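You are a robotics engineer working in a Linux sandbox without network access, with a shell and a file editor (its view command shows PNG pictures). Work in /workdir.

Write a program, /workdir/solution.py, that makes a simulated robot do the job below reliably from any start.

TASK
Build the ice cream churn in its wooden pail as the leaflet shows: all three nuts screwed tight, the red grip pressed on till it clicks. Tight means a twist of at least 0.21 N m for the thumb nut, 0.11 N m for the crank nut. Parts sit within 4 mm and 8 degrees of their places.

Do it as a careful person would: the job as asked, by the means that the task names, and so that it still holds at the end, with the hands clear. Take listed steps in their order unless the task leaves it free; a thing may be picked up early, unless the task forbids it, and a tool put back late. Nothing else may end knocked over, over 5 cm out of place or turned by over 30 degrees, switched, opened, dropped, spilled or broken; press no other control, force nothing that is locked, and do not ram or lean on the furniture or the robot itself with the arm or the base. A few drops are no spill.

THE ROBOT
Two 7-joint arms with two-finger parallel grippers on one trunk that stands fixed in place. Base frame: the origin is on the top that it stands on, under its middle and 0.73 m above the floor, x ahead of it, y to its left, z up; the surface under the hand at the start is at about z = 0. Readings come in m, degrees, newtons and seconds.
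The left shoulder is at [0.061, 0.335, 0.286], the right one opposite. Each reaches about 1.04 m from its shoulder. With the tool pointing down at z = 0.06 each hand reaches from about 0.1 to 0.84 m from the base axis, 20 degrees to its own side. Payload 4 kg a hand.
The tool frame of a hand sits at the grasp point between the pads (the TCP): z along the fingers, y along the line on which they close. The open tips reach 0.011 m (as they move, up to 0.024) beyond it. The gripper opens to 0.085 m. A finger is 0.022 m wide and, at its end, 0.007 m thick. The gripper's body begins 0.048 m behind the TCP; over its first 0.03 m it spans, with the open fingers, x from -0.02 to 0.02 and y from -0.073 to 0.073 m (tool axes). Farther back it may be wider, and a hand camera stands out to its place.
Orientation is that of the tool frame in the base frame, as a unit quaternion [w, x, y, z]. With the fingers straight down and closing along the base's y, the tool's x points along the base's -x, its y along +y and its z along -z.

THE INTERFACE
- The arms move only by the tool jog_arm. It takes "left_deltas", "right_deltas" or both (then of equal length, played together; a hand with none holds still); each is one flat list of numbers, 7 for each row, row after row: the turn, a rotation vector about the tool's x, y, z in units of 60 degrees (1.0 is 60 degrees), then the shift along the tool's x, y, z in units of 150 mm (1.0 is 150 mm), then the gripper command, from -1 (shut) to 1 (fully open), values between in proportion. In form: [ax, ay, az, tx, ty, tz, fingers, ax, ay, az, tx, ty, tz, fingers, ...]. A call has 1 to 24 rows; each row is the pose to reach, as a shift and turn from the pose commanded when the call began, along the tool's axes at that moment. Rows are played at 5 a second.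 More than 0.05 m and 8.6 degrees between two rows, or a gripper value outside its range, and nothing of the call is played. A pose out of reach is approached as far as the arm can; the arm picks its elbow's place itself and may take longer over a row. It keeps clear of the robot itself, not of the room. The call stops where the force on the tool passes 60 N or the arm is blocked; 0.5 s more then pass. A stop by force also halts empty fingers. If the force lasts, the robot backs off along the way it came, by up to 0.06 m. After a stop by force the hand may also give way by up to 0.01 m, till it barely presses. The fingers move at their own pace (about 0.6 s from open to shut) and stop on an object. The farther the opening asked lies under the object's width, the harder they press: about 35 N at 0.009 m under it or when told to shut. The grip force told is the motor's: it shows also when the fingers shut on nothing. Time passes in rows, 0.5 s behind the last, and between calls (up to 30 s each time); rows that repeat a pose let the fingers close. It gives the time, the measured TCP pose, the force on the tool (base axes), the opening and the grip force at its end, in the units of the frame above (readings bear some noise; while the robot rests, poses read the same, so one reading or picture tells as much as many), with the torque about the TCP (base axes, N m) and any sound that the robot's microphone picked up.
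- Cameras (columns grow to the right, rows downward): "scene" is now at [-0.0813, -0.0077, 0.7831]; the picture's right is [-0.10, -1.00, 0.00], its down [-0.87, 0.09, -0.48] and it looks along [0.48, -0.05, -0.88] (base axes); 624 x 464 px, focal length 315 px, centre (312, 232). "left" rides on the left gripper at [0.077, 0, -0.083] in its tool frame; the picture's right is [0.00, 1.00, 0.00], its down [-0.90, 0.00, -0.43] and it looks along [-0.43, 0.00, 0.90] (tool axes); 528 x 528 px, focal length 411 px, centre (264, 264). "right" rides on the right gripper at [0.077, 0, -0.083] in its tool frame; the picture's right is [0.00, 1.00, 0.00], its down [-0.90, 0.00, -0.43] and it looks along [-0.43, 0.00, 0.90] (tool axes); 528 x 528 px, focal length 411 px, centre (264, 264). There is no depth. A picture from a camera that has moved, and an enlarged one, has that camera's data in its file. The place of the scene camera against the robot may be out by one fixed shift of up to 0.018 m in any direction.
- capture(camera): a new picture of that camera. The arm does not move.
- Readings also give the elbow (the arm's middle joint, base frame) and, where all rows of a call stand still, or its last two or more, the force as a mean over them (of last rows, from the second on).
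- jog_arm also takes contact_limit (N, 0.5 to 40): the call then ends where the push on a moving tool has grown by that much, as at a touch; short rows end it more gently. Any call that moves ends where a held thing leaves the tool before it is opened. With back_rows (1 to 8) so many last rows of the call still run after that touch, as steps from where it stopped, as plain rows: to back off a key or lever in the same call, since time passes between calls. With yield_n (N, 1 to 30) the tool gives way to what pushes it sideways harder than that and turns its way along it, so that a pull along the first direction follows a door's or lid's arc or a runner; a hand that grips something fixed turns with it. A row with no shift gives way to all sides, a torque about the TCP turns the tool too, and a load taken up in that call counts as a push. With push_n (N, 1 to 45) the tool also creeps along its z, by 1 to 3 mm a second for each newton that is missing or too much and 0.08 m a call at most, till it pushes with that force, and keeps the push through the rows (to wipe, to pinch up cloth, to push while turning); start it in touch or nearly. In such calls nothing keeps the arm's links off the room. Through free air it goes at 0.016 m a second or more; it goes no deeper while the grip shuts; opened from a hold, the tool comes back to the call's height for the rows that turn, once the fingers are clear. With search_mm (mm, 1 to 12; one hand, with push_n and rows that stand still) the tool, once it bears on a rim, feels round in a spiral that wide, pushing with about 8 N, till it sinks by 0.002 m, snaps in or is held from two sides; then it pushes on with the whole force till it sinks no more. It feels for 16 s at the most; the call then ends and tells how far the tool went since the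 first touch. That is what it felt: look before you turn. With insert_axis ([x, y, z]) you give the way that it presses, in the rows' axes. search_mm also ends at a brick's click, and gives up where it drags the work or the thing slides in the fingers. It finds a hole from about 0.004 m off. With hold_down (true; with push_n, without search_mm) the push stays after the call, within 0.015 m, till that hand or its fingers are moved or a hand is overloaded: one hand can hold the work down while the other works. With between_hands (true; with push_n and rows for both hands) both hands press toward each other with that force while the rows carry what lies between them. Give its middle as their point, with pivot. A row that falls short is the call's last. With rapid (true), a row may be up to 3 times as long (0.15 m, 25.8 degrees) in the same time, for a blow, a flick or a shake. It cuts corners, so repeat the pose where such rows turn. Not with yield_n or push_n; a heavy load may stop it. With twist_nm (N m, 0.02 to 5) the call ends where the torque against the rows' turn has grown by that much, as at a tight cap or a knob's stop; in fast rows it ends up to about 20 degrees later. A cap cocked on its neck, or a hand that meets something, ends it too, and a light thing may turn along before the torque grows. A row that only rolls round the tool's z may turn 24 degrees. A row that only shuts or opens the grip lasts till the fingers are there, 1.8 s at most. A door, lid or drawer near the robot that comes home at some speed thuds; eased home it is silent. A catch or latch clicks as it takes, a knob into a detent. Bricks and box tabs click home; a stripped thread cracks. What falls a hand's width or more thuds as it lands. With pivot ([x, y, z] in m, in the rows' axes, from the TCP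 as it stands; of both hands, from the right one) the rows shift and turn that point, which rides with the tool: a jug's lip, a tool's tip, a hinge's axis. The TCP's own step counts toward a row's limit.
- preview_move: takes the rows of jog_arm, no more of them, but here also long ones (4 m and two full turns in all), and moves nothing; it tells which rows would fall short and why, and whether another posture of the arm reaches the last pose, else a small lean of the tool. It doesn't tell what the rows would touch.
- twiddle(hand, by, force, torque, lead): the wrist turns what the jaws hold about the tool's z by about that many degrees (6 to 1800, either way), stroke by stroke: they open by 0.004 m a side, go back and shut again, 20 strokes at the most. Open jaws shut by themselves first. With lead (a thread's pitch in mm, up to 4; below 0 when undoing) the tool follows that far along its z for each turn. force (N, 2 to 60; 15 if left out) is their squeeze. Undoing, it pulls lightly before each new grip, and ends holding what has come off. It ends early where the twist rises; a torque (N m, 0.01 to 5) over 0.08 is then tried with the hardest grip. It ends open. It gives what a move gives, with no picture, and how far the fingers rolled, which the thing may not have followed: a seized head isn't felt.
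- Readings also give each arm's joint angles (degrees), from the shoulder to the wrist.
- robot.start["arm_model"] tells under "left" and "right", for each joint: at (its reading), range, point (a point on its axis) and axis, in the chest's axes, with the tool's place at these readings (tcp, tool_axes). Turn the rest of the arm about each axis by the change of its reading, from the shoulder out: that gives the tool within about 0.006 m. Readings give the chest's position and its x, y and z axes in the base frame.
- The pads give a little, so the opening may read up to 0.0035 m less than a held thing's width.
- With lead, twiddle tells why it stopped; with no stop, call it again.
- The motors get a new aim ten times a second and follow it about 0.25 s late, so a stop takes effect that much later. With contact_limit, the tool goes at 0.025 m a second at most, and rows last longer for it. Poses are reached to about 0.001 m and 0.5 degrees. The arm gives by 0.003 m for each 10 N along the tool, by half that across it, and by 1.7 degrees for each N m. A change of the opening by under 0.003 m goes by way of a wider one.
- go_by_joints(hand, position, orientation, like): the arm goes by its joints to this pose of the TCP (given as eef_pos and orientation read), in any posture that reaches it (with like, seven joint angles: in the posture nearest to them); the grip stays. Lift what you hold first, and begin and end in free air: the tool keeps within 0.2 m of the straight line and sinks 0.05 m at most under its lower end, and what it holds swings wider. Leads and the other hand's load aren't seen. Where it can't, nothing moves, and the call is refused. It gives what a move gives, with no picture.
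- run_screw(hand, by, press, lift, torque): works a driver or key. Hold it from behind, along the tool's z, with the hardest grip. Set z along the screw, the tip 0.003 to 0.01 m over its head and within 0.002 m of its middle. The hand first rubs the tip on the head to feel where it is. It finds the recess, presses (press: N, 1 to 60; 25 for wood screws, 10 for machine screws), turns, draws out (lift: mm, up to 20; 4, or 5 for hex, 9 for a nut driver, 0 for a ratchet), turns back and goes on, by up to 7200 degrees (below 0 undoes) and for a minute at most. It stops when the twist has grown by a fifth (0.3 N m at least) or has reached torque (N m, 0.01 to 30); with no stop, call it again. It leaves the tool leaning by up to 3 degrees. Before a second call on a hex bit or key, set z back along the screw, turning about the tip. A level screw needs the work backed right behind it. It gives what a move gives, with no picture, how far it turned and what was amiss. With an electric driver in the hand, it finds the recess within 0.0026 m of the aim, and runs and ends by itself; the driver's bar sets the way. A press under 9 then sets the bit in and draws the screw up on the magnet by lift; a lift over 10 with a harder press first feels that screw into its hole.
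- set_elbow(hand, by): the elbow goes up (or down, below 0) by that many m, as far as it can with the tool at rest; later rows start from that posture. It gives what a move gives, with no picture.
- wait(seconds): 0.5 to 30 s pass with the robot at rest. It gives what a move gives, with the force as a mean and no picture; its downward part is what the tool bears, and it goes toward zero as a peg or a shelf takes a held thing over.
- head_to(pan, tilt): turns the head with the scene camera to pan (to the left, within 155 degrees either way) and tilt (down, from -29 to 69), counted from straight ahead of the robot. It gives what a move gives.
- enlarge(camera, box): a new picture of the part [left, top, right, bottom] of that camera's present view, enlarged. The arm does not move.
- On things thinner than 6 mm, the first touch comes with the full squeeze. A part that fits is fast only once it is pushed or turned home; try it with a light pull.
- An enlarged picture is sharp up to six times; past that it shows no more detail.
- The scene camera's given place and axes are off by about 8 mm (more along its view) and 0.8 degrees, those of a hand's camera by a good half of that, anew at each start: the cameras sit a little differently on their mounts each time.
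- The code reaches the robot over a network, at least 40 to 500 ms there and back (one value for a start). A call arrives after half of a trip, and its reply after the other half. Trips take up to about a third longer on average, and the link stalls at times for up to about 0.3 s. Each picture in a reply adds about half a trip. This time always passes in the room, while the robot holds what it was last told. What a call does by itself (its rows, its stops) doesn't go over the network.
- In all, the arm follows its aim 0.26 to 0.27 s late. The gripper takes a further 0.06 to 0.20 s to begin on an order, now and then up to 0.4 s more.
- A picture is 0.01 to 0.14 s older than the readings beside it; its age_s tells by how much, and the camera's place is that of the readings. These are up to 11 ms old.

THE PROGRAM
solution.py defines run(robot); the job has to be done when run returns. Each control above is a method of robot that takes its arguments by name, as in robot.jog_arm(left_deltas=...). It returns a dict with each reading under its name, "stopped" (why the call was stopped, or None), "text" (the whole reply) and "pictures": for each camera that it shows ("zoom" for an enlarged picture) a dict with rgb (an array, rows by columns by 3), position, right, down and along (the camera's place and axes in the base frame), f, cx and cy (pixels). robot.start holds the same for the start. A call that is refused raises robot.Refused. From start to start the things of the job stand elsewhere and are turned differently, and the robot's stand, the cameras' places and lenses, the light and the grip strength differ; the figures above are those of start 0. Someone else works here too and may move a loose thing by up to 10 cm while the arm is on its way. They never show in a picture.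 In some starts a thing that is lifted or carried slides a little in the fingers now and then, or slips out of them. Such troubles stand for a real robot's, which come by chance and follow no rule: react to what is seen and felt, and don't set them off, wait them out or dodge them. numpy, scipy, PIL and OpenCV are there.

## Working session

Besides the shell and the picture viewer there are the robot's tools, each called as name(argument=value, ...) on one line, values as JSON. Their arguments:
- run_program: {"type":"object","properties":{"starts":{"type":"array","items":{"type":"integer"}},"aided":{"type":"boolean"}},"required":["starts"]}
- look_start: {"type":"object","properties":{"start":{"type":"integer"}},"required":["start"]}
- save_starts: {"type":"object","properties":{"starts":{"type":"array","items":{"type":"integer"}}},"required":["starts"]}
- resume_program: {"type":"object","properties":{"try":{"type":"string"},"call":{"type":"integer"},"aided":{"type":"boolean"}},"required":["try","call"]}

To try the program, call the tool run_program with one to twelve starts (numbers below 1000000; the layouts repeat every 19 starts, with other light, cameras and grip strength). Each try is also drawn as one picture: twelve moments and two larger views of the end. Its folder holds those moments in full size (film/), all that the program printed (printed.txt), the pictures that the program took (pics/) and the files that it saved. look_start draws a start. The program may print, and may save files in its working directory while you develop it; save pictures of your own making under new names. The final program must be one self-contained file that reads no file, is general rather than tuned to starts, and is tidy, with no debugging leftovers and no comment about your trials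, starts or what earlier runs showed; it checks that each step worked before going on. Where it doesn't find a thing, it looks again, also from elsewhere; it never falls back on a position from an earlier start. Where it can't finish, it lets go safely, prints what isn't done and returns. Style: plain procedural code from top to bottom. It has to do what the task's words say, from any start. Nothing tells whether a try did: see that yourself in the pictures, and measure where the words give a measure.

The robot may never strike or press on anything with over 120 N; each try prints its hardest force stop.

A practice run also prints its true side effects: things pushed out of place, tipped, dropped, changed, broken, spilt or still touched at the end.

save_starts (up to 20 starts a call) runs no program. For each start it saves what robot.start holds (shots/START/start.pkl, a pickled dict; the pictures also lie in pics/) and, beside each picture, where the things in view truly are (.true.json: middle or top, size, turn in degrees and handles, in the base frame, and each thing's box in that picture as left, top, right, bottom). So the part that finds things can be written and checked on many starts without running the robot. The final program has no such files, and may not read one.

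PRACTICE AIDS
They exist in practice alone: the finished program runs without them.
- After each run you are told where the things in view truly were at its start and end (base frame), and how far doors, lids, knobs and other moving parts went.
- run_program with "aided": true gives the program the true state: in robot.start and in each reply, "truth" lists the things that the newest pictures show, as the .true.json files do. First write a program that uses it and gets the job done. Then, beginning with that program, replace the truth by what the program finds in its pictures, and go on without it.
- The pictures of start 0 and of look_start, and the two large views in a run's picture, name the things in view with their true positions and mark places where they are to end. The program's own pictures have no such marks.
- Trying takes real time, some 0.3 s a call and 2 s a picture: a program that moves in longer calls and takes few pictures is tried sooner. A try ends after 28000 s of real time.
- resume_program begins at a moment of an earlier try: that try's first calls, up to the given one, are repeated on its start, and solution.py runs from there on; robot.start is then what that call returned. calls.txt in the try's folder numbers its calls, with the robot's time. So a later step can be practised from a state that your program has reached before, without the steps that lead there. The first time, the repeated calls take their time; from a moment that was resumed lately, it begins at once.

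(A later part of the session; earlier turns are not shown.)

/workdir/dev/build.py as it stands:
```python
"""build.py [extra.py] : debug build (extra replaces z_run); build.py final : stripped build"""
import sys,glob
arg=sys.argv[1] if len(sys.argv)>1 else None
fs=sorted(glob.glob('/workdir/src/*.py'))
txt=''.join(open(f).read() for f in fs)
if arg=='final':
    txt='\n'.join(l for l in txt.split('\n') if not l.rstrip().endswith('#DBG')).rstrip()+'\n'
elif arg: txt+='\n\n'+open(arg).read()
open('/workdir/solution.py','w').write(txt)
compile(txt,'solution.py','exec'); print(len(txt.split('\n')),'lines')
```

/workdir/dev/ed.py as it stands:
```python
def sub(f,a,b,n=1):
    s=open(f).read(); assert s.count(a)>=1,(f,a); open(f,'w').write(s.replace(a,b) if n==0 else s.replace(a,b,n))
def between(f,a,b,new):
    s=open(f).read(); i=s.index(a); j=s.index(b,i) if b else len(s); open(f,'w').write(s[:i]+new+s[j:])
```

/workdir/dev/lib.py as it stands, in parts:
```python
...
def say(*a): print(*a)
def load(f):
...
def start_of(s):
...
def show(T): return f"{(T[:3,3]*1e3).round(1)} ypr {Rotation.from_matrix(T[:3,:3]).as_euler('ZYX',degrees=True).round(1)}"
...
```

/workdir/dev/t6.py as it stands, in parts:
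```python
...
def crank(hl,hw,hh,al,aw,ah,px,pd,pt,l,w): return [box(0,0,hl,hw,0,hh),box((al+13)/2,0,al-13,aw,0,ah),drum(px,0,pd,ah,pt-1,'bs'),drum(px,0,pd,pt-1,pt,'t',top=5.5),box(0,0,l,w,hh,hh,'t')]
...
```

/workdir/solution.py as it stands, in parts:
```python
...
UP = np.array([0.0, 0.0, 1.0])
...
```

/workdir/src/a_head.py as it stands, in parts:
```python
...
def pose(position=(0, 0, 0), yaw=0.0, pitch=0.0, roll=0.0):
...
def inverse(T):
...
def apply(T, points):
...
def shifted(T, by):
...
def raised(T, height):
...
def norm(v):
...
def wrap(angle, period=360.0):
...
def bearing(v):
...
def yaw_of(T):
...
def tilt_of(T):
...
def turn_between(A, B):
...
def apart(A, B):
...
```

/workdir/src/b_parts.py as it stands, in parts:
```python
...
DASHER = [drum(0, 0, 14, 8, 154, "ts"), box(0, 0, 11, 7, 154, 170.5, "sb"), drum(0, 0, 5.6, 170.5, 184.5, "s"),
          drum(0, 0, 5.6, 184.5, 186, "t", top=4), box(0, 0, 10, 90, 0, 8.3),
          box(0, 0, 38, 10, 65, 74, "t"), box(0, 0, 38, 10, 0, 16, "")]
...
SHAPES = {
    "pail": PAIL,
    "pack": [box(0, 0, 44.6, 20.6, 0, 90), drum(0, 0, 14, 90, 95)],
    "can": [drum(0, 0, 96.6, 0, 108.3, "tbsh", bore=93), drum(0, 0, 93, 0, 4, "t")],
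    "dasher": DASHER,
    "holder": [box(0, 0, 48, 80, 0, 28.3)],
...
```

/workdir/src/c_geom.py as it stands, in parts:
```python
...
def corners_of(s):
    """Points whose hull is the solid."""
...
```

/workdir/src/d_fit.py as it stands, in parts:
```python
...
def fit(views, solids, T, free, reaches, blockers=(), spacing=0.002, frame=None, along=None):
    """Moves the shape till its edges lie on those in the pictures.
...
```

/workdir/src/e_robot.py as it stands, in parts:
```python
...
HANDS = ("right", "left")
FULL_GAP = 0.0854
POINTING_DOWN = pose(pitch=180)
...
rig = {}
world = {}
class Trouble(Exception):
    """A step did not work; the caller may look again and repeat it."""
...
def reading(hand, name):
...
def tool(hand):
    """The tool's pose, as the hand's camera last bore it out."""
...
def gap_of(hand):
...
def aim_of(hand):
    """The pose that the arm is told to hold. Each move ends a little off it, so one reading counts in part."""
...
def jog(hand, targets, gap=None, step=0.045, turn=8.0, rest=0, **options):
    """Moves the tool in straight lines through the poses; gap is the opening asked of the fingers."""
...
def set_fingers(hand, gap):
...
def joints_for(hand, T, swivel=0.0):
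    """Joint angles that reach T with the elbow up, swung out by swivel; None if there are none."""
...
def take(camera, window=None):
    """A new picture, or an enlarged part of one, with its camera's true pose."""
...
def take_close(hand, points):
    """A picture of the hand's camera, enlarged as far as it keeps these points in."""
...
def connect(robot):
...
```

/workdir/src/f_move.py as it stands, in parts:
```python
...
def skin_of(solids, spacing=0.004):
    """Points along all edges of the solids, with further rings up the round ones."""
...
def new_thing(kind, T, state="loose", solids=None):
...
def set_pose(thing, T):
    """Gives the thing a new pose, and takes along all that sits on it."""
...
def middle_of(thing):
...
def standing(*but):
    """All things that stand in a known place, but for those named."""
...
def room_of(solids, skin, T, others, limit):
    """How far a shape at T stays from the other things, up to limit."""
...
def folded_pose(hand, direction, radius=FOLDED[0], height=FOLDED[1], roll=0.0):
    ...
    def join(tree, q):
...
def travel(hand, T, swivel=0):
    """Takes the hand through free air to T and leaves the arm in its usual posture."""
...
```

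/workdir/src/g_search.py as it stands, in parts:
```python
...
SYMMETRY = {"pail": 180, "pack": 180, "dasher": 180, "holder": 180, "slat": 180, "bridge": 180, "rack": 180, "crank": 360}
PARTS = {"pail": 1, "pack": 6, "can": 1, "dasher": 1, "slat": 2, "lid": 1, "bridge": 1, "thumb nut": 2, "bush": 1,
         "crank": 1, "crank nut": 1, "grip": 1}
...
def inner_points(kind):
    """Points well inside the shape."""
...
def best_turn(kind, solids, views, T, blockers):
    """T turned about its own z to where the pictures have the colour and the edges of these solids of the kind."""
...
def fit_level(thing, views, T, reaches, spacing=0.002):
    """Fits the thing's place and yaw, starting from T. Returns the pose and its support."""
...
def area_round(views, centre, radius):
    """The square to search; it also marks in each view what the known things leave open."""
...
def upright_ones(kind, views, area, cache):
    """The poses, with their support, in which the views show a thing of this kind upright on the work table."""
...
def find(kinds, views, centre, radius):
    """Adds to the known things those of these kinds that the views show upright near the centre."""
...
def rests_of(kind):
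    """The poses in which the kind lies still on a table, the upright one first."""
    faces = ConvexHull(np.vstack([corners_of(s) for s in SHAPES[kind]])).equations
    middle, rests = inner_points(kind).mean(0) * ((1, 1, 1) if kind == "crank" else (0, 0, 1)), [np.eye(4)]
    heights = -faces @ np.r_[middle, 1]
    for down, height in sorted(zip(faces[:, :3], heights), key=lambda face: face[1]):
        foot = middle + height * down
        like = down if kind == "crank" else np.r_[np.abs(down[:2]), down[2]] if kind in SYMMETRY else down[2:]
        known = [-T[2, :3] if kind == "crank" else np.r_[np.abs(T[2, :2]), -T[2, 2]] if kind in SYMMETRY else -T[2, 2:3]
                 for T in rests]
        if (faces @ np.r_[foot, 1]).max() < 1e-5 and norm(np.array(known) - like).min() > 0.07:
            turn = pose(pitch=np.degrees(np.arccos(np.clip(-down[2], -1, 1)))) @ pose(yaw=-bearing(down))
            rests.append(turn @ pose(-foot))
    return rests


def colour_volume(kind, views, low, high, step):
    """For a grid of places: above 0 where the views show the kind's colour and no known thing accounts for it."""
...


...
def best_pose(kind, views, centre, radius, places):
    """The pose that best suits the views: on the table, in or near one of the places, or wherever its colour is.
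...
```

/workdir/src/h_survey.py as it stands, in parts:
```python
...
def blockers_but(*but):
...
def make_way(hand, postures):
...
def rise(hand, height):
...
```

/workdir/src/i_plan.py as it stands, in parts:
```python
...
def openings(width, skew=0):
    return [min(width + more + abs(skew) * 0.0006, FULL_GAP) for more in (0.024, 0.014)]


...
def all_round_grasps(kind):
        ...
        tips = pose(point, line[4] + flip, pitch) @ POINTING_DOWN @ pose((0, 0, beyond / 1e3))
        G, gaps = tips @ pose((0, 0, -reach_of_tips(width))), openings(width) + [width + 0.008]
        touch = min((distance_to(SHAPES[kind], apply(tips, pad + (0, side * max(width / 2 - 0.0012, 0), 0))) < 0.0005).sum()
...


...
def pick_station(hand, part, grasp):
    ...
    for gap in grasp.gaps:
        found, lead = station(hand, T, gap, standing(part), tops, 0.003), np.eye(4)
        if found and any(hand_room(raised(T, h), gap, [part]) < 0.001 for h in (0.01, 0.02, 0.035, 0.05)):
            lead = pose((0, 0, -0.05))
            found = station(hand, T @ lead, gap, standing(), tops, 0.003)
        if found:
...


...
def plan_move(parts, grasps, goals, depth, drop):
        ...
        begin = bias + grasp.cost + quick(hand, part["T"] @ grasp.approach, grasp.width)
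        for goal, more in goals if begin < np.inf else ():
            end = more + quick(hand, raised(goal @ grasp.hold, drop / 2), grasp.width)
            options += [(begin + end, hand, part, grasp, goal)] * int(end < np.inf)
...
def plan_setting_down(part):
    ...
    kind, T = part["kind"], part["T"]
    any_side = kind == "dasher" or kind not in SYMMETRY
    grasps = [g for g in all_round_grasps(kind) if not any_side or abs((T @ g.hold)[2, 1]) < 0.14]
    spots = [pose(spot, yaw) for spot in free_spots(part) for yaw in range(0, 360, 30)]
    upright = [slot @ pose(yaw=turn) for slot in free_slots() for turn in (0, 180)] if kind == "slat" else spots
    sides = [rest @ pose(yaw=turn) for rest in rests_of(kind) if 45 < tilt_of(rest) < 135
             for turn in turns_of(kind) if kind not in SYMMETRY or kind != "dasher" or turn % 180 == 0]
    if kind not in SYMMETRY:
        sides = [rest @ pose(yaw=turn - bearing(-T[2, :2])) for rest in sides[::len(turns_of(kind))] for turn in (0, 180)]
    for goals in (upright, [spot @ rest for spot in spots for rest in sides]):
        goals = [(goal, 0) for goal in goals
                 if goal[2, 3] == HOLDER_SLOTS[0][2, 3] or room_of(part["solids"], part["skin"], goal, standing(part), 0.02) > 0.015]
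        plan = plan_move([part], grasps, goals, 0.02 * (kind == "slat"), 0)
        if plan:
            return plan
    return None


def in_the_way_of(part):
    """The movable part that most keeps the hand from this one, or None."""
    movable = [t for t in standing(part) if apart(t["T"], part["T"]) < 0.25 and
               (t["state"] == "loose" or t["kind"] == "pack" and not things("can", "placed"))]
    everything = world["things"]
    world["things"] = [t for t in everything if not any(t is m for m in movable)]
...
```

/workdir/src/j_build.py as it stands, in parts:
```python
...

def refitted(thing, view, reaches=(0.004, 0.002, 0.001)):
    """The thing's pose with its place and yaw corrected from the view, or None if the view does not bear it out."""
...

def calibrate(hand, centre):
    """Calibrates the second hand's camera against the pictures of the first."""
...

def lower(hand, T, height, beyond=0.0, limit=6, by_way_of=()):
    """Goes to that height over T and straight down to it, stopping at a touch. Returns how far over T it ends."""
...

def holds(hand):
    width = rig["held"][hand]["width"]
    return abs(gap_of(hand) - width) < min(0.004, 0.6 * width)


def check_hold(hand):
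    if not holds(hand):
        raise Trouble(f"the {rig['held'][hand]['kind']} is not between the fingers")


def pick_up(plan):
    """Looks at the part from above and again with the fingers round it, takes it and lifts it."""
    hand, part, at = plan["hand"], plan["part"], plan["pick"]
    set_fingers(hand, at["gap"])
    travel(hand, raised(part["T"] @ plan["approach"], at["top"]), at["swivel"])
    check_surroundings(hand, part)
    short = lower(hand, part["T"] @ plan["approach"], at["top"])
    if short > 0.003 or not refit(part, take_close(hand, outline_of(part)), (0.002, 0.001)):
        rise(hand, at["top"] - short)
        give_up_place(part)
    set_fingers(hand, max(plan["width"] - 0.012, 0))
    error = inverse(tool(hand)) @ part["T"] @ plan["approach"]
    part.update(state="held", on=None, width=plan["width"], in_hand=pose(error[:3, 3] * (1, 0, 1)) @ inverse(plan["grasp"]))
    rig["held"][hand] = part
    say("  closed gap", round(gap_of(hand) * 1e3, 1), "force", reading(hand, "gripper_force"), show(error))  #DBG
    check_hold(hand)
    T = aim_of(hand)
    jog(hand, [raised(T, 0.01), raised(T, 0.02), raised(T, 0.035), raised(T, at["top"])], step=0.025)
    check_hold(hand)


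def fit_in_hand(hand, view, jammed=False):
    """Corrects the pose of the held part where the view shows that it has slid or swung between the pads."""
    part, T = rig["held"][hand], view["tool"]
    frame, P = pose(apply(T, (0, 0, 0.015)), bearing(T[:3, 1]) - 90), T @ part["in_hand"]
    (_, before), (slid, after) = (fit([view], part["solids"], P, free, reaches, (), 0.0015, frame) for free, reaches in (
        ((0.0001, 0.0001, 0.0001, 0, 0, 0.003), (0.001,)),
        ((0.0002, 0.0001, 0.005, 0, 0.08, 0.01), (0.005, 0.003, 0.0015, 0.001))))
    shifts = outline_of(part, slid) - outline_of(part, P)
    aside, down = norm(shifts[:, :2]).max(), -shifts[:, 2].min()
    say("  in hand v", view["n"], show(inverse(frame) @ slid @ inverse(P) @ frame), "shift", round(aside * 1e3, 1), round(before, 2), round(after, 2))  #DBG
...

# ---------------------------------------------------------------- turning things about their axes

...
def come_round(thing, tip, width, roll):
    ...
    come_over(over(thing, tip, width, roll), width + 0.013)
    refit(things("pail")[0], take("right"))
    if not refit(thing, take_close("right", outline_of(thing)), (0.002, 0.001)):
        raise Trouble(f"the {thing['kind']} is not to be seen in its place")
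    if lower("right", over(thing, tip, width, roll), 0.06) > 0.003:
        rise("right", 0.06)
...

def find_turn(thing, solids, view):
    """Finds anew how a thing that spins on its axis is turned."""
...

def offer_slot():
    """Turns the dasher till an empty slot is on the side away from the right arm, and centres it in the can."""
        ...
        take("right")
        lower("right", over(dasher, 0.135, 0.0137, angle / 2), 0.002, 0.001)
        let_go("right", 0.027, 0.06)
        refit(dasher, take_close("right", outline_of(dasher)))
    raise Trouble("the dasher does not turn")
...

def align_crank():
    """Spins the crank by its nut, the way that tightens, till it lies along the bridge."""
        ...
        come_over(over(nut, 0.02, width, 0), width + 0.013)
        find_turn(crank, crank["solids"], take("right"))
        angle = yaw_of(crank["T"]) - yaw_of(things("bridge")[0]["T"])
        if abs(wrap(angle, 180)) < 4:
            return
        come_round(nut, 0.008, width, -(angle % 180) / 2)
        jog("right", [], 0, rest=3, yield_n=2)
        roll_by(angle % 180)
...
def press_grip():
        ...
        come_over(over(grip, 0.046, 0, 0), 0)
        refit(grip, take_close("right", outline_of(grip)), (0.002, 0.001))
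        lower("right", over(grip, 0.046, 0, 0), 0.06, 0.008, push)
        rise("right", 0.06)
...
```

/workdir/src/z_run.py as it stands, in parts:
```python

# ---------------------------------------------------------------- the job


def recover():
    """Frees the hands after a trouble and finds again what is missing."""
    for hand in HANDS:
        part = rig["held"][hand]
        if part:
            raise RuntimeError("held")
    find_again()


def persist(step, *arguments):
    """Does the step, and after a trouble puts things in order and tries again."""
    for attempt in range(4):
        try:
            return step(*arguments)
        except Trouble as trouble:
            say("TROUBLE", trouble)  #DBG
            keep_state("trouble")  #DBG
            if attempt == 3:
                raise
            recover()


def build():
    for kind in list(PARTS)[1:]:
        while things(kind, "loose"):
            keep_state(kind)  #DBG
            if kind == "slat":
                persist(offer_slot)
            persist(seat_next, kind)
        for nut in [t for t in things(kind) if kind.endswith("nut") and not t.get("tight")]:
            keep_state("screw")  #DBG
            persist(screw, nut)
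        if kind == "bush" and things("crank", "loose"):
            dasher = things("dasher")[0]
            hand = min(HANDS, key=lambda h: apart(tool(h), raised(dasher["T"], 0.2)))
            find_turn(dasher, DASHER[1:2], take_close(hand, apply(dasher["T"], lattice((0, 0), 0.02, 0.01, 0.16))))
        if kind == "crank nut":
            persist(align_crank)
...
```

```bash
cd /workdir; python3 - <<'E'
exec(open('dev/ed.py').read())
between('src/g_search.py','''    faces = ConvexHull(np.vstack''','def colour_volume','''    faces = ConvexHull(np.vstack([corners_of(s) for s in SHAPES[kind]])).equations
    middle, rests = inner_points(kind).mean(0) * (kind == "crank", 0, 1), {}
    for down, height in [(-UP, middle[2])] + sorted(zip(faces[:, :3], -faces @ np.r_[middle, 1]), key=lambda f: f[1]):
        foot, (x, y, z) = middle + height * down, down
        side = down if kind == "crank" else (x * x, x * y, z) if kind in SYMMETRY else (z,)
        if (faces @ np.r_[foot, 1]).max() < 1e-5:
            spin = pose(yaw=bearing(down) if abs(z) < 0.999 else 0)
            rest = pose(pitch=np.degrees(np.arccos(np.clip(-z, -1, 1)))) @ inverse(spin) @ pose(-foot)
            rests.setdefault(tuple(np.round(np.array(side) * 5) + 0.0), rest if kind in SYMMETRY else rest @ spin)
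    return list(rests.values())


''')
sub('src/i_plan.py','''        for goal, more in goals if begin < np.inf else ():
            end =''','''        unspin = pose(yaw=0 if part["kind"] in SYMMETRY else 90 - bearing(grasp.hold[:3, 1]))
        for goal, more in [(goal @ unspin, more) for goal, more in goals if begin < np.inf]:
            end =''')
between('src/i_plan.py','''    spots = [pose(spot, yaw) for spot in free_spots''','def in_the_way_of','''    spots = [pose(spot, yaw) for spot in free_spots(part) for yaw in range(0, 360, 30)]
    sides = [rest @ pose(yaw=turn) for rest in rests_of(kind) if 45 < tilt_of(rest) < 135
             for turn in ((0,) if kind in SYMMETRY else (0, 180))]
    for rests in ([np.eye(4)], sides):
        goals = [spot @ rest for spot in spots for rest in rests]
        goals = [goal for goal in goals if room_of(part["solids"], part["skin"], goal, standing(part), 0.02) > 0.015]
        if kind == "slat" and rests is not sides:
            goals = free_slots()
        plan = plan_move([part], grasps, [(goal, 0) for goal in goals], 0.02 * (kind == "slat"), 0)
        if plan:
            return plan
    return None


''')
between('src/j_build.py','def refitted','def calibrate','''def refitted(thing, views, reaches=(0.004, 0.002, 0.001)):
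    """The thing's pose with its place and yaw corrected from the views, or None if they do not bear it out."""
    T, support = fit_level(thing, views, thing["T"], reaches)
    say("  refit", thing["kind"], "v", views[0]["n"], ((T - thing["T"])[:2, 3] * 1e3).round(2), round(wrap(yaw_of(T) - yaw_of(thing["T"])), 1), "sup", round(support, 2), "seen", round(share_in_sight(thing, views[0]), 2))  #DBG
    return T if support > 0.6 else None


def refit(thing, views, reaches=(0.004, 0.002, 0.001)):
    """Corrects the pose of a thing from the views. Returns whether they bear it out."""
    T = refitted(thing, views, reaches)
    if T is not None:
        set_pose(thing, T)
    return T is not None


def forget(thing):
    """Strikes a thing, and what sits on it, from the known things."""
    for rider in [t for t in world["things"] if t["on"] is thing]:
        forget(rider)
    world["things"] = [t for t in world["things"] if t is not thing]


def give_up_place(thing):
    """Ends the step because a thing is no longer where it was."""
    world["last seen"] = middle_of(thing)
    forget(thing["on"] if thing["on"] and thing["on"]["kind"] == "holder" else thing)
    raise Trouble(f"the {thing['kind']} is not where it was")


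def check_surroundings(hand, part):
    """Makes sure that the part and the loose things near it still stand where they stood."""
    view = take(hand)
    if not refit(part, [view]):
        give_up_place(part)
    for thing in standing(part):
        if thing["state"] == "loose" and apart(thing["T"], part["T"]) < 0.15 + thing["size"]:
            if share_in_sight(thing, view) > 0.7 and refitted(thing, [view]) is None:
                give_up_place(thing)


def can_be_taken(thing):
    return thing["state"] == "loose" or thing["kind"] == "pack" and not things("can", "placed")


def places_for(kind):
    """The free seats of the kind, if their base is there, and the slats' free slots."""
    seats = free_seats(kind) if things(SEATS[kind].base, "placed") else []
    return seats + (free_slots() if kind == "slat" else [])


def sits_in(kind, T, place, slack=0.0):
    """Whether a part at T sits in that place; slack is how much lower it may be."""
    off = inverse(place) @ T
    turned = kind in SYMMETRY and kind != "dasher" and abs(wrap(yaw_of(off), 180)) > 6
    return norm(off[:2, 3]) < 0.0035 and -0.004 - slack < off[2, 3] < 0.003 and tilt_of(off) < 5 and not turned


def add_part(kind, T):
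    """Takes note of a part that was found, which may have come to sit in its seat."""
    part = new_thing(kind, T)
    for place in places_for(kind):
        if sits_in(kind, T, place):
            part["T"] = pose((*T[:2, 3], place[2, 3]), yaw_of(T))
            if any(apart(place, slot) < 0.001 for slot in free_slots()):
                part["on"] = things("holder")[0]
            else:
                part.update(state="placed", on=base_of(kind))
    say("FOUND", kind, part["state"], show(part["T"]))  #DBG
    world["things"].append(part)


def hand_to_look_at(place):
    """Readies the hand that can best look at a place: the right one, unless the left is much nearer."""
    right, left = (norm(place[:2] - rig["arm"][hand]["shoulder"][:2]) for hand in HANDS)
    hand = "left" if right > max(0.7, left + 0.1) else "right"
    stretch = np.clip(left if hand == "left" else right, 0.3, 0.6)
    make_way(hand, [joints_for(hand, folded_pose(hand, outward_at(place, hand) + turn, stretch)) for turn in (-20, 0, 20)])
    if hand not in rig["calibrated"]:
        calibrate(hand, place)
    return hand


def find_missing(views, centre, radius):
    """Takes a close look wherever the views hint at a missing part, and notes the parts that are borne out."""
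    find(["holder"], views, centre, radius)
    for kind in missing_parts():
        while kind in missing_parts():
            score, T = best_pose(kind, views, centre, radius, places_for(kind))
            say("hint", kind, round(score, 2), T is not None and show(T))  #DBG
            if score < 0.4:
                break
            points = outline_of(new_thing(kind, T))
            close = look_closely(hand_to_look_at(points.mean(0)), points)
            score, T = best_pose(kind, close, points.mean(0), 0.04, places_for(kind))
            say("close", kind, "v", close[0]["n"], round(score, 2), T is not None and show(T))  #DBG
            if score < 0.66:
                break
            add_part(kind, T)


def follow_pail(views):
    """Corrects the pail's pose, with all that is in it; searches for it if it has been moved."""
    pail, everything = things("pail")[0], world["things"]
    if max(share_in_sight(pail, view) for view in views) < 0.15 or refit(pail, views):
        return
    world["things"] = [t for t in everything if t["state"] != "placed"]
    found = upright_ones("pail", views, area_round(views, pail["T"][:3, 3], 0.25), {})
    world["things"] = everything
    if found:
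        T = max(found, key=lambda entry: entry[0])[2]
        set_pose(pail, pose(T[:3, 3], yaw_of(pail["T"]) + wrap(yaw_of(T) - yaw_of(pail["T"]), 180)))


def take_stock(centre):
    """Checks the things round a place, and looks for missing parts there and then farther and farther off."""
    for radius, count in ((0.2, 3), (0.35, 4), (0.65, 7), (0.65, 7)):
        hand = hand_to_look_at(centre)
        set_fingers(hand, FULL_GAP)
        views = cover(hand, centre, radius, 0.15 + radius / 3, count)
        follow_pail(views)
        for thing in [t for t in standing() if can_be_taken(t) or t["kind"] == "holder"]:
            clear = [view for view in views if share_in_sight(thing, view) > 0.5]
            if len(clear) > 1 and norm(middle_of(thing) - centre) < radius + 0.1 and not refit(thing, clear):
                forget(thing)
        find_missing(views, centre, radius + 0.05)
        if not missing_parts():
            return
        if radius > 0.3:
            centre = things("pail")[0]["T"][:3, 3]
    raise Trouble("not found: " + ", ".join(missing_parts()))


''')
between('src/j_build.py','def holds','# ---------------------------------------------------------------- turning things','''def holds(hand):
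    """Whether the fingers are kept from closing as far as they are told."""
    return gap_of(hand) > rig["gap"][hand] + 0.0015


def check_hold(hand):
    part = rig["held"][hand]
    if not holds(hand) or abs(gap_of(hand) - part["width"]) > 0.004:
        raise Trouble(f"the {part['kind']} is not properly between the fingers")


def pick_up(plan):
    """Looks at the part from above and again with the fingers round it, takes it and lifts it."""
    hand, part, grasp, at = plan["hand"], plan["part"], plan["grasp"], plan["pick"]

    def before(height):
        return raised(part["T"] @ grasp.approach @ at["lead"], height)

    set_fingers(hand, at["gap"])
    travel(hand, before(at["top"]), at["swivel"])
    check_surroundings(hand, part)
    way = [before(at["top"])] + [before(0)] * int(at["lead"][2, 3] < 0)
    short = lower(hand, way + [part["T"] @ grasp.approach])
    if short > 0.003 or not refit(part, [take_close(hand, outline_of(part))], (0.002, 0.001)):
        jog(hand, way[::-1])
        give_up_place(part)
    set_fingers(hand, max(grasp.width - 0.012, 0))
    error = inverse(tool(hand)) @ part["T"] @ grasp.approach
    part.update(state="held", on=None, width=grasp.width, origin=(part["T"], at),
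                in_hand=pose(error[:3, 3] * (1, 0, 1)) @ inverse(grasp.hold))
    rig["held"][hand] = part
    say("  closed gap", round(gap_of(hand) * 1e3, 1), "force", reading(hand, "gripper_force"), show(error))  #DBG
    check_hold(hand)
    T = aim_of(hand)
    jog(hand, [raised(T, 0.01), raised(T, 0.02), raised(T, 0.035), raised(T, at["top"])], step=0.025)
    check_hold(hand)


def fit_in_hand(hand, view, jammed=False):
    """Corrects the pose of the held part where the view shows that it has slid or swung between the pads.

    Only edges that run from one pad to the other tell of that.
    """
    part, T = rig["held"][hand], view["tool"]
    frame, P = pose(apply(T, (0, 0, 0.015)), bearing(T[:3, 1]) - 90), T @ part["in_hand"]

    def attempt(sunk, swing):
        free, reaches = (0.0003, 0.0001, 0.005, 0, swing, 0), (0.005,) * (swing > 0) + (0.003, 0.0015, 0.001)
        S, support = fit([view], part["solids"], raised(P, -sunk), free, reaches, (), 0.0005, frame, T[:3, 1])
        return support - 5 * apart(S, P) - (swing > 0) * (0.04 if jammed else 0.14), S

    merit, S = max((attempt(*start) for start in itertools.product((0, 0.005, 0.01), (0, 0.08))), key=lambda a: a[0])
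    say("  in hand v", view["n"], show(inverse(frame) @ S @ inverse(P) @ frame), round(merit, 2))  #DBG
    if merit > 0.5 and (turn_between(S, P) > 0.5 or not -0.0015 < (S - P)[2, 3] < 0.0025):
        say("  SLID")  #DBG
        part["T"], part["in_hand"] = S, inverse(T) @ S


def let_go(hand, gap, top):
    """Opens the fingers a little and draws the hand straight up."""
    rig["held"][hand] = None
    set_fingers(hand, gap)
    T = aim_of(hand)
    jog(hand, [raised(T, 0.005), raised(T, 0.015), raised(T, 0.03), raised(T, max(top, 0.035))], step=0.025)


def put_down(hand, goal, at):
    """Carries the held part to a free place, lowers it till it touches, and lets go."""
    part = rig["held"][hand]

    def target(height):
        return raised(goal, height) @ inverse(part["in_hand"])

    travel(hand, target(at["top"]), at["swivel"])
    for attempt in range(3):
        fit_in_hand(hand, take_close(hand, outline_of(part, tool(hand) @ part["in_hand"])), attempt > 0)
        short = lower(hand, [target(0.035), target(-0.004)], 4) - 0.004
        if not holds(hand):
            raise Trouble(f"the {part['kind']} has slipped out")
        if short < 0.008 or attempt == 2:
            break
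        jog(hand, [target(0.035)])
    forget(part)
    let_go(hand, at["gap"], at["top"])
    add_part(part["kind"], goal)
    part = world["things"][-1]
    if not refit(part, [take_close(hand, outline_of(part))]):
        give_up_place(part)


def put_in(plan):
    """Carries the held part over its seat, looks at both, lowers it, lets go, and checks how it sits."""
    hand, part, at = plan["hand"], plan["part"], plan["place"]
    kind, pail = part["kind"], things("pail")[0]
    base, seat = base_of(kind), SEATS[kind]
    on_base = inverse(plan["base pose"]) @ plan["goal"]

    def goal():
        G = base["T"] @ on_base
        return G if kind in SYMMETRY else shifted(plan["goal"], (G - plan["goal"])[:3, 3])

    def target(height):
        return raised(goal(), height) @ inverse(part["in_hand"])

    travel(hand, target(at["top"]), at["swivel"])
    check_hold(hand)
    view = take(hand)
    fit_in_hand(hand, view)
    if not refit(pail, [view]) and share_in_sight(pail, view) > 0.2:
        raise Trouble("the pail is not where it was")
    height = seat.first + 0.01
    for attempt in range(4):
        jog(hand, [target(height)], step=0.02)
        check_hold(hand)
        view = take_close(hand, np.vstack([outline_of(part, raised(goal(), h)) for h in (0, height)]))
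        fit_in_hand(hand, view, attempt > 0)
        if kind == "thumb nut" or share_in_sight(base, view) > 0.35:
            refit(base, [view], (0.002, 0.001, 0.0005))
        aside = (things(CENTRED_BY.get(kind, seat.base))[0]["T"] - base["T"])[:3, 3] * (1, 1, 0)
        way = [target(seat.last + 0.004), shifted(target(seat.last + 0.001), aside)] if aside.any() else []
        T = shifted(target(at["stop"]), aside)
        lower(hand, [target(height), *way, raised(T, 0 if at["stop"] else -0.002)])
        check_hold(hand)
        if (tool(hand) - T)[2, 3] > seat.last / 2 and attempt >= 2:
            jog(hand, [], rest=2, push_n=6, search_mm=3, insert_axis=(-tool(hand)[2, :3]).tolist())
            rig["aim"][hand] = None
            check_hold(hand)
        say("  short", round((tool(hand) - T)[2, 3] * 1e3, 1))  #DBG
        if (tool(hand) - T)[2, 3] <= seat.last / 2:
            break
    else:
        jog(hand, [target(at["top"])], step=0.02)
        raise Trouble(f"the {kind} does not go in")
    part.update(T=shifted(goal(), aside), state="placed", on=base)
    let_go(hand, at["gap"], at["top"] - at["stop"])
    if not is_seated(hand, part):
        give_up_place(part)


def is_seated(hand, part):
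    """Looks whether the part sits where it is taken to be, and corrects its pose."""
    view = take_close(hand, outline_of(part))
    free = (0.001, 0.001, 0.003, 0.01, 0.01, 0.05 * (part["kind"] in SYMMETRY))
    T, support = fit([view], part["solids"], part["T"], free, (0.004, 0.002, 0.001), blockers_but(part))
    say("  seated v", view["n"], show(inverse(part["T"]) @ T), round(support, 2))  #DBG
    return support > 0.72 and sits_in(part["kind"], T, part["T"]) and refit(part, [view], (0.002, 0.001))


def ready_for(plan):
    """Takes the other arm out of the plan's way. Returns False if the hand's camera had to be calibrated first."""
    hand, part, grasp = plan["hand"], plan["part"], plan["grasp"]
    say("PLAN", part["kind"], hand, round(plan["cost"], 1), "at", show(part["T"]), "grasp", show(grasp.hold @ POINTING_DOWN), "to", show(plan["goal"]), plan["pick"], plan["place"])  #DBG
    ends = ((part["T"] @ grasp.approach @ plan["pick"]["lead"], plan["pick"]), (plan["goal"] @ grasp.hold, plan["place"]))
    postures = [joints_for(hand, raised(T, h), at["swivel"]) for T, at in ends for h in (at["stop"], at["top"])]
    make_way(hand, postures + [np.mean(postures, axis=0)])
    if hand in rig["calibrated"]:
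        return True
    calibrate(hand, (part["T"] + plan["goal"])[:3, 3] / 2)
    return False


def move_aside(part, depth=0):
    """Stands the part in a free place, or takes a step toward that, or moves what keeps the hand from it."""
    plan = plan_setting_down(part)
    if plan is None:
        blocker = in_the_way_of(part) if depth < 2 else None
        if blocker is None:
            raise Trouble(f"the {part['kind']} cannot be reached")
        move_aside(blocker, depth + 1)
    elif ready_for(plan):
        pick_up(plan)
        put_down(plan["hand"], plan["goal"], plan["place"])


def seat_next(kind):
    """Takes a loose part of this kind to the next free seat, or first to where that can be done."""
    loose = things(kind, "loose")
    fallen = [t for t in loose if tilt_of(t["T"]) > 10 or t["T"][2, 3] > 0.004 and t["on"] is None]
    plan = plan_seating(kind, [t for t in fallen or loose if tilt_of(t["T"]) <= 10])
    if plan is None:
        return move_aside(max(fallen or loose, key=lambda t: middle_of(t)[2]))
    plan["base pose"] = base_of(kind)["T"]
    if ready_for(plan):
        pick_up(plan)
        put_in(plan)


''')
between('src/j_build.py','def lower','def holds','''def lower(hand, way, limit=6):
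    """Goes slowly through the poses, stopping at a touch. Returns how far from the last it ends."""
    length = sum(apart(a, b) for a, b in zip(way, way[1:]))
    lead_in = int(np.ceil(apart(tool(hand), way[0]) / 0.02))
    if lead_in > 1:
        jog(hand, way[:1], step=0.02)
    reply = jog(hand, way, step=max(0.002, length / (23 - len(way))), contact_limit=limit)
    say("  lower", round(length * 1e3), "ends", ((tool(hand) - way[-1])[:3, 3] * 1e3).round(1), "F", reading(hand, "wrist_force"), bool(reply["stopped"]))  #DBG
    return apart(tool(hand), way[-1])


''')
f='src/j_build.py'
sub(f,'''    refit(things("pail")[0], take("right"))
    if not refit(thing, take_close("right", outline_of(thing)), (0.002, 0.001)):''','''    refit(things("pail")[0], [take("right")])
    if not refit(thing, [take_close("right", outline_of(thing))], (0.002, 0.001)):''')
sub(f,'''    if lower("right", over(thing, tip, width, roll), 0.06) > 0.003:''','''    T = over(thing, tip, width, roll)
    if lower("right", [raised(T, 0.06), T]) > 0.003:''')
between(f,'def find_turn','def offer_slot','''def find_turn(thing, solids, views):
    """Finds anew how a thing that spins on its axis is turned."""
    others = blockers_but(thing) + [([s for s in thing["solids"] if s not in solids], thing["T"])]
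    T = best_turn(thing["kind"], solids, views, thing["T"], others)
    period = SYMMETRY[thing["kind"]]
    say("  turn", thing["kind"], "v", views[0]["n"], round(wrap(yaw_of(T) - yaw_of(thing["T"]), period)))  #DBG
    set_pose(thing, thing["T"] @ pose(yaw=wrap(yaw_of(T) - yaw_of(thing["T"]), period)))
    refit(thing, views, (0.002, 0.001))


def look_at_drive():
    """Finds how the flats at the top of the dasher are turned."""
    dasher = things("dasher")[0]
    points = apply(dasher["T"], corners_of(DASHER[1]))
    find_turn(dasher, DASHER[1:2], look_closely(hand_to_look_at(points[0]), points))


''')
sub(f,'''        lower("right", over(dasher, 0.135, 0.0137, angle / 2), 0.002, 0.001)
        let_go("right", 0.027, 0.06)
        refit(dasher, take_close("right", outline_of(dasher)))''','''        T = over(dasher, 0.135, 0.0137, angle / 2)
        lower("right", [raised(T, 0.002), raised(T, -0.001)])
        let_go("right", 0.027, 0.06)
        view = take_close("right", outline_of(dasher))
        if not refit(dasher, [view]):
            find_turn(dasher, DASHER[4:], [view])''')
between(f,'''    refit(things("pail")[0], take("right"))
    nut["T"]''','def align_crank','''    refit(things("pail")[0], [take("right")])
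    nut["T"] = raised(nut["T"], size.height - nut["T"][2, 3])
    if not (is_seated("right", nut) and tight):
        raise Trouble(f"the {nut['kind']} does not tighten")
    nut["done"] = True


''')
sub(f,'find_turn(crank, crank["solids"], take("right"))','find_turn(crank, crank["solids"], [take("right")])')
sub(f,'''        if abs(wrap(angle, 180)) < 4:
            return
''','''        if abs(wrap(angle, 180)) < 4:
            crank["done"], world["clicked"] = True, False
            return
''')
sub(f,'''        refit(grip, take_close("right", outline_of(grip)), (0.002, 0.001))
        lower("right", over(grip, 0.046, 0, 0), 0.06, 0.008, push)''','''        refit(grip, [take_close("right", outline_of(grip))], (0.002, 0.001))
        T = over(grip, 0.046, 0, 0)
        lower("right", [raised(T, 0.06), raised(T, -0.008)], push)''')
sub('src/i_plan.py','''    movable = [t for t in standing(part) if apart(t["T"], part["T"]) < 0.25 and
               (t["state"] == "loose" or t["kind"] == "pack" and not things("can", "placed"))]
''','''    movable = [t for t in standing(part) if can_be_taken(t) and apart(t["T"], part["T"]) < 0.25]
''')
open('src/z_run.py','w').write('''

# ---------------------------------------------------------------- the job


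def next_step():
    """The first step of the leaflet that is not done yet, and what it is done to; None at the end."""
    for kind in list(PARTS)[1:]:
        if things(kind, "loose"):
            return seat, kind
        for nut in things(kind) if kind in NUTS else ():
            if not nut.get("done"):
                return screw, nut
        if kind == "crank nut" and not things("crank")[0].get("done"):
            return align_crank,
    return None if world["clicked"] else (press_grip,)


def seat(kind):
    if kind == "slat":
        offer_slot()
    if kind == "crank":
        look_at_drive()
    seat_next(kind)


def free_hands():
    """Puts back what a hand still holds, and notes where a part that has slipped out was last seen."""
    for hand in HANDS:
        part = rig["held"][hand]
        if part and holds(hand):
            put_down(hand, *part["origin"])
        elif part:
            world["last seen"] = apply(tool(hand) @ part["in_hand"], part["middle"])
            forget(part)
            rig["held"][hand] = None
            rise(hand, 0.3 - tool(hand)[2, 3])


def build():
    """Works through the steps. After a trouble it frees the hands and takes stock before it goes on."""
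    in_order, best, setbacks = not missing_parts(), 0, 0
    while setbacks < 12:
        try:
            if not in_order:
                free_hands()
                take_stock(world.pop("last seen", things("pail")[0]["T"][:3, 3]) * (1, 1, 0))
                in_order = True
            step = next_step()
            if step is None:
                return
            keep_state(step[0].__name__)  #DBG
            step[0](*step[1:])
        except Trouble as trouble:
            say("TROUBLE", trouble)  #DBG
            keep_state("trouble")  #DBG
            in_order, last_trouble = False, trouble
            if str(trouble).startswith("not found"): raise  #DBG
        progress = len(things(state="placed")) + sum(bool(t.get("done")) for t in things())
        best, setbacks = max(best, progress), 0 if progress > best else setbacks + 1
    raise Trouble("no progress")


def run(robot):
    connect(robot)
    try:
        survey()
        build()
        rise("right", 0.1)
    except Trouble as trouble:
        print("Not finished:", trouble)
    say("END")  #DBG
''')
E
python3 dev/build.py; python3 - <<'E'
exec(open('/workdir/dev/lib.py').read())
start_of(1)
for k in list(PARTS)[1:]:
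    t=time.time(); n=len(all_round_grasps(k)); print(k,[(round(tilt_of(T)),round(bearing(-T[2,:2])),round(apply(T,skin_of(SHAPES[k]))[:,2].min()*1e3,1)) for T in rests_of(k)],n,round(time.time()-t,1))
E
```

```text
2252 lines
pack [(0, -180, np.float64(0.0)), (90, -90, np.float64(-0.0)), (90, -180, np.float64(-0.0)), (162, 180, np.float64(0.0))] 1636 1.1
can [(0, -180, np.float64(0.0)), (90, 0, np.float64(-0.6)), (180, 0, np.float64(0.0))] 1488 0.3
dasher [(0, -180, np.float64(0.0)), (103, 118, np.float64(-0.0)), (103, -118, np.float64(-0.0)), (103, 90, np.float64(-0.0)), (90, 0, np.float64(-0.0)), (180, 0, np.float64(0.0))] 3936 1.1
slat [(0, -180, np.float64(0.0)), (90, -90, np.float64(-0.0)), (90, 0, np.float64(-0.0)), (180, 0, np.float64(0.0))] 1432 0.9
lid [(0, -180, np.float64(0.0)), (180, 0, np.float64(-0.0)), (90, 0, np.float64(-0.7))] 624 0.2
bridge [(0, -180, np.float64(0.0)), (180, 0, np.float64(-0.0)), (90, -90, np.float64(-0.0)), (90, 0, np.float64(0.0))] 956 0.7
thumb nut [(0, -180, np.float64(0.0)), (180, 0, np.float64(-0.0)), (42, 0, np.float64(-0.1)), (90, 0, np.float64(-0.2))] 2304 0.2
bush [(0, -180, np.float64(0.0)), (180, 0, np.float64(-0.0)), (65, 0, np.float64(-0.2)), (90, 0, np.float64(-0.2))] 2304 0.2
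crank [(0, -180, np.float64(0.0)), (90, -86, np.float64(-0.0)), (90, 86, np.float64(-0.0)), (157, 180, np.float64(-0.0)), (90, -180, np.float64(-0.0)), (102, 0, np.float64(-0.0)), (90, 0, np.float64(0.0))] 884 0.9
crank nut [(0, -180, np.float64(0.0)), (180, 0, np.float64(0.0)), (90, 0, np.float64(-0.2)), (46, 0, np.float64(-0.1)), (132, 0, np.float64(-0.1))] 2520 0.3
grip [(0, -180, np.float64(0.0)), (82, 0, np.float64(-1.8)), (180, 0, np.float64(0.0))] 3120 0.3
```

```bash
cd /workdir; python3 - <<'E'
exec(open('dev/ed.py').read())
sub('src/i_plan.py','''    sides = [rest @ pose(yaw=turn) for rest in rests_of(kind) if 45 < tilt_of(rest) < 135
             for turn in ((0,) if kind in SYMMETRY else (0, 180))]
''','''    side = next(rest for rest in rests_of(kind) if 50 < tilt_of(rest) < 130)
    sides = [side] if kind in SYMMETRY else [side, side @ pose(yaw=180)]
''')
E
cat dev/t20.py; ls states
```

```text
"offline planner check on states/N.pkl"
exec(open('/workdir/dev/lib.py').read())
def restore(s):
    start_of(s); r,w=pickle.load(open(f'/workdir/states/{s}.pkl','rb')); rig.update(r); world.update(w)
def brief(p):
    pitch=Rotation.from_matrix((p['grasp']@POINTING_DOWN)[:3,:3]).as_euler('ZYX',degrees=True)[1]
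    return f"{p['part']['kind'][:7]}:{p['hand'][0].upper()}{pitch:.0f}/{p['cost']:.1f}"+('~' if turn_between(p['approach'],p['grasp'])>1 else '')+(f"^{p['place']['stop']*1e3:.0f}" if p['place']['stop'] else '')+(f"s{p['pick']['swivel']},{p['place']['swivel']}" if p['pick']['swivel'] or p['place']['swivel'] else '')
if __name__=='__main__':
  for s in map(int,sys.argv[1:]):
    restore(s); things('pail')[0]['state']='placed'; out=[]; t0=time.time()
    for kind in list(PARTS)[1:]:
        for _ in range(PARTS[kind]):
            if kind=='slat':
                d=base_of('slat'); set_pose(d,pose(d['T'][:3,3],outward_at(d['T'][:3,3])+(180 if things('slat','placed') and np.dot((things('slat','placed')[0]['T']-d['T'])[:2,3],d['T'][:2,0])>0 else 0)))
            p=plan_seating(kind,things(kind,'loose'))
            if p is None:
                out.append(f'**{kind} NONE**'); part=things(kind,'loose')[0]; goal=free_seats(kind)[0]
            else:
                out.append(brief(p)); part,goal=p['part'],p['goal']
                if p['hand']=='left': rig['calibrated'].add('left')
            part.update(T=goal,state='placed',on=base_of(kind))
    print(s,round(time.time()-t0),' '.join(out),flush=True)
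0.pkl
1.pkl
10.pkl
11.pkl
12.pkl
14.pkl
15.pkl
16.pkl
17.pkl
18.pkl
2.pkl
3.pkl
4.pkl
5.pkl
6.pkl
7.pkl
8.pkl
9.pkl
```

```bash
cd /workdir; cat > dev/t20.py <<'E'
"offline planner check on states/N.pkl"
exec(open('/workdir/dev/lib.py').read())
def restore(s):
    start_of(s); r,w=pickle.load(open(f'/workdir/states/{s}.pkl','rb')); rig.update(r); world.update(w)
    world['field']=np.array([t["T"][:2, 3] for t in world["things"] if t["kind"] in PARTS])
def brief(p):
    g=p['grasp']; a=180-tilt_of(p['part']['T']@g.hold); b=180-tilt_of(p['goal']@g.hold)
    return f"{p['part']['kind'][:7]}:{p['hand'][0].upper()}{a:.0f}"+(f">{b:.0f}" if abs(a-b)>1 else '')+f"/{p['cost']:.1f}"+('~' if turn_between(g.approach,g.hold)>1 else '')+(f"^{p['place']['stop']*1e3:.0f}" if p['place']['stop'] else '')+(f"s{p['pick']['swivel']},{p['place']['swivel']}" if p['pick']['swivel'] or p['place']['swivel'] else '')+('L' if p['pick']['lead'][2,3] else '')
def aside(part,out,depth=0):
    p=plan_setting_down(part)
    if p is None:
        b=in_the_way_of(part) if depth<2 else None
        if b is None: out.append(f"**{part['kind']} STUCK**"); return False
        return aside(b,out,depth+1)
    out.append('['+brief(p)+f" t{tilt_of(p['goal']):.0f}]"); part.update(T=p['goal'],state='loose',on=None); return True
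if __name__=='__main__':
  for s in map(int,sys.argv[1:]):
    restore(s); things('pail')[0]['state']='placed'; out=[]; t0=time.time()
    for kind in list(PARTS)[1:]:
        n=0
        while things(kind,'loose'):
            if kind=='slat':
                d=base_of('slat'); set_pose(d,pose(d['T'][:3,3],outward_at(d['T'][:3,3])+(180 if things('slat','placed') and np.dot((things('slat','placed')[0]['T']-d['T'])[:2,3],d['T'][:2,0])>0 else 0)))
            p=plan_seating(kind,[t for t in things(kind,'loose') if tilt_of(t['T'])<10])
            if p is None:
                n+=1; part=things(kind,'loose')[0]; goal=free_seats(kind)[0]
                if n<5 and aside(part,out): continue
                out.append(f'**{kind} NONE**')
            else:
                if p['cost']>6 or p['hand']=='left': out.append(brief(p))
                part,goal=p['part'],p['goal']
                if p['hand']=='left': rig['calibrated'].add('left')
            part.update(T=goal,state='placed',on=base_of(kind))
    print(s,round(time.time()-t0),' '.join(out),flush=True)
E
(timeout 560 python3 dev/t20.py 6 1 2 3 4 5 7 8 9 > /tmp/a.txt 2>&1 &  timeout 560 python3 dev/t20.py 11 0 10 12 14 15 16 17 18 > /tmp/b.txt 2>&1; wait); cat /tmp/a.txt /tmp/b.txt
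```

```text
6 70 [crank:L0/12.8 t0]
1 10 crank:R30/6.6
2 20 pack:R15/6.7^11
3 15 crank:R30/10.6~
4 38 pack:R30/7.7^15 slat:L0/7.8 bush:R15/6.3^2
5 179 pack:R30/6.0^1 pack:R30/7.8^15 pack:L0/7.8^8 **pack STUCK** **pack NONE**
7 33 pack:R45/7.4^3 pack:R30/8.9^15 pack:R45/11.2^19 thumb n:R45/8.1
8 18 pack:R30/6.2^14 pack:R15/6.5^10
9 9 pack:R30/6.1^14
11 20 pack:R30/6.9^15 [crank n:R45/11.3 t0] **grip STUCK** **grip NONE**
0 15 crank:R45/11.0
10 28 pack:R30/10.1^15 crank:R30/9.8~
12 10 
14 14 slat:L0/8.8 slat:L0/5.1 bridge:L0/2.4 grip:L0/2.2
15 21 pack:R30/7.3^15 crank:R45/7.1
16 10 crank:R30/7.5
17 25 slat:L0/7.9
18 16 pack:R30/6.1^2
```

```bash
cd /workdir; cat > dev/t26.py <<'E'
exec(open('/workdir/dev/t20.py').read().split("if __name__")[0])
def picks(part,grasps):
    out=[]
    for hand in HANDS:
        for g in grasps:
            T=part['T']@g.approach
            if over_table(T,g.width) and reach_cost(hand,T)<np.inf:
                s=pick_station(hand,part,g)
                if s: out.append((round(s['cost']+g.cost+reach_cost(hand,T),1),hand[0],round(180-tilt_of(T)),round(bearing(T[:3,1])),round(g.width*1e3),s['swivel']))
    return sorted(out)
restore(5); things('pail')[0]['state']='placed'
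part=min(things('pack'),key=lambda t:t['T'][0,3]); print(show(part['T']))
print([(t['kind'],t['T'][:2,3].round(2)) for t in standing(part) if apart(t['T'],part['T'])<0.25])
print(picks(part,grasps_of('pack'))); print(picks(part,all_round_grasps('pack'))[:8])
for S in free_seats('pack'): world['things'].append(new_thing('pack',S,'placed'))
print('full',picks(part,grasps_of('pack')))
restore(11); part=things('grip')[0]; P=things('pail')[0]; P['state']='placed'; print(show(inverse(P['T'])@part['T']))
print(len(picks(part,grasps_of('grip'))),picks(part,grasps_of('grip'))[:3])
world['things'].append(new_thing('bridge',free_seats('bridge')[0],'placed')); print(picks(part,grasps_of('grip'))[:3])
E
python3 dev/t26.py | sed 's/np.float64//g'
```

```text
[ 147.6 -323.8    0. ] ypr [147.3   0.    0. ]
[('pail', array([ 0.28, -0.3 ])), ('crank', array([ 0.15, -0.45]))]
[((9.7), 'l', 30, -63, 46, 0), ((11.6), 'r', 30, -63, 46, 0)]
[]
full []
[-149.8  -35.2    0. ] ypr [-134.2    0.     0. ]
1 [((6.3), 'r', 0, 45, 24, 0)]
[]
```

```bash
cd /workdir; python3 - <<'E'
exec(open('dev/ed.py').read())
f='src/i_plan.py'
sub(f,'for more in (0.024, 0.014)]','for more in (0.024, 0.014, 0.008)]')
sub(f,'openings(width) + [width + 0.008]','openings(width)')
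sub(f,'station(hand, T, gap, standing(part), tops, 0.003)','station(hand, T, gap, standing(part), tops, 0.002)')
sub(f,'station(hand, T @ lead, gap, standing(), tops, 0.003)','station(hand, T @ lead, gap, standing(), tops, 0.002)')
sub(f,'''    any_side = kind == "dasher" or kind not in SYMMETRY
    grasps = [g for g in all_round_grasps(kind) if not any_side or abs((T @ g.hold)[2, 1]) < 0.14]
''','''    any_side = kind == "dasher" or kind not in SYMMETRY
    grasps = [g for g in all_round_grasps(kind) if not any_side or abs((T @ g.hold)[2, 1]) < 0.14]
    grasps += grasps_of(kind) if tilt_of(T) < 10 else []
''')
sub(f,'def in_the_way_of','''def ways_to_take(part):
    """In how many ways a hand can take the upright part, counted up to three."""
    ways = (pick_station(hand, part, grasp) for hand in HANDS for grasp in sorted(grasps_of(part["kind"]), key=lambda g: g.cost)
            if reach_cost(hand, part["T"] @ grasp.approach) < np.inf)
    return len(list(itertools.islice(filter(None, ways), 3)))


def shut_in_by(kind):
    """A loose part that would be hard to take once the next seat of this kind is filled, or None."""
    everything, seat = world["things"], free_seats(kind)[0]
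    for part in things(state="loose"):
        if part["kind"] != kind or PARTS[kind] > 1:
            if norm(part["T"][:2, 3] - seat[:2, 3]) < 0.22 and not part.get("tried early"):
                world["things"] = everything + [new_thing(kind, seat, "placed")]
                after = ways_to_take(part)
                world["things"] = everything
                if after < 3 and after < ways_to_take(part):
                    part["tried early"] = True
                    return part
    return None


def in_the_way_of''')
between('src/j_build.py','def seat_next','# ---------------------------------------------------------------- turning things','''def seat_next(kind):
    """Takes a loose part of this kind to the next free seat, or does what has to come before that."""
    loose = things(kind, "loose")
    fallen = [t for t in loose if tilt_of(t["T"]) > 10 or t["T"][2, 3] > 0.004 and t["on"] is None]
    urgent = None if fallen else shut_in_by(kind)
    if urgent and urgent["kind"] != kind:
        return move_aside(urgent)
    parts = fallen or ([urgent] if urgent else loose)
    plan = plan_seating(kind, [t for t in parts if tilt_of(t["T"]) <= 10])
    if plan is None:
        return move_aside(max(parts, key=lambda t: middle_of(t)[2]))
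    plan["base pose"] = base_of(kind)["T"]
    get_ready_for(plan)
    pick_up(plan)
    put_in(plan)


''')
sub('src/j_build.py','''    elif ready_for(plan):
        pick_up''','''    else:
        get_ready_for(plan)
        pick_up''')
sub('src/j_build.py','''def ready_for(plan):
    """Takes the other arm out of the plan's way. Returns False if the hand's camera had to be calibrated first."""''','''def get_ready_for(plan):
    """Takes the other arm out of the plan's way, and sees that the hand's camera is calibrated."""''')
sub('src/j_build.py','''    if hand in rig["calibrated"]:
        return True
    calibrate(hand, (part["T"] + plan["goal"])[:3, 3] / 2)
    return False
''','''    if hand not in rig["calibrated"]:
        calibrate(hand, (part["T"] + plan["goal"])[:3, 3] / 2)
''')
sub('src/j_build.py','''    plan["base pose"] = base_of(kind)["T"]
    get_ready_for(plan)''','''    plan["base pose"] = base_of(kind)["T"].copy()
    get_ready_for(plan)''')
sub('dev/t20.py','''            p=plan_seating(kind,[t for t in things(kind,'loose') if tilt_of(t['T'])<10])
''','''            u=shut_in_by(kind)
            if u: out.append(f"<{u['kind']} before {kind}>")
            if u and u['kind']!=kind: aside(u,out); continue
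            p=plan_seating(kind,[u] if u else [t for t in things(kind,'loose') if tilt_of(t['T'])<10])
''')
sub('dev/t20.py',"part=things(kind,'loose')[0];","part=u or things(kind,'loose')[0];")
E
sed -n '/^def calibrate_on_things/,/^def find_leaflets/p' src/h_survey.py | grep -n 'thing\["T"\]'
(timeout 560 python3 dev/t20.py 5 6 1 2 3 4 7 8 9 > /tmp/a.txt 2>&1 &  timeout 560 python3 dev/t20.py 11 0 10 12 14 15 16 17 18 > /tmp/b.txt 2>&1; wait); cat /tmp/a.txt /tmp/b.txt
```

```text
22:            place = thing["T"][:3, 3]
23:            thing["T"] = pose(place + (dx, dy, 0), np.degrees(turn)) @ shifted(thing["T"], -place)
5 75 <pack before pack> pack:R30/14.7~^1 pack:R30/7.8^15 pack:L0/7.8^8
6 159 crank:R60/23.9~s-25,0
1 25 crank:R30/6.6
2 23 pack:R15/6.7^11
3 18 crank:R30/10.6~
4 53 pack:R30/7.7^15 slat:L0/7.8 bush:R15/6.3^2
7 44 pack:R45/7.4^3 pack:R30/8.9^15 pack:R45/11.2^19 thumb n:R45/8.1
8 21 pack:R30/6.2^14 pack:R15/6.5^10
9 13 pack:R30/6.1^14
11 29 pack:R30/6.9^15 <grip before bridge> [grip:R0/4.5 t0] crank n:R45/9.4
0 21 crank:R45/11.0
10 267 pack:R30/10.1^15 crank:R30/9.8~
12 14 
14 20 slat:L0/8.8 slat:L0/5.1 bridge:L0/2.4 grip:L0/2.2
15 26 pack:R30/7.3^15 crank:R45/7.1
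16 22 crank:R30/7.5
17 34 slat:L0/7.9
18 20 pack:R30/6.1^2
```

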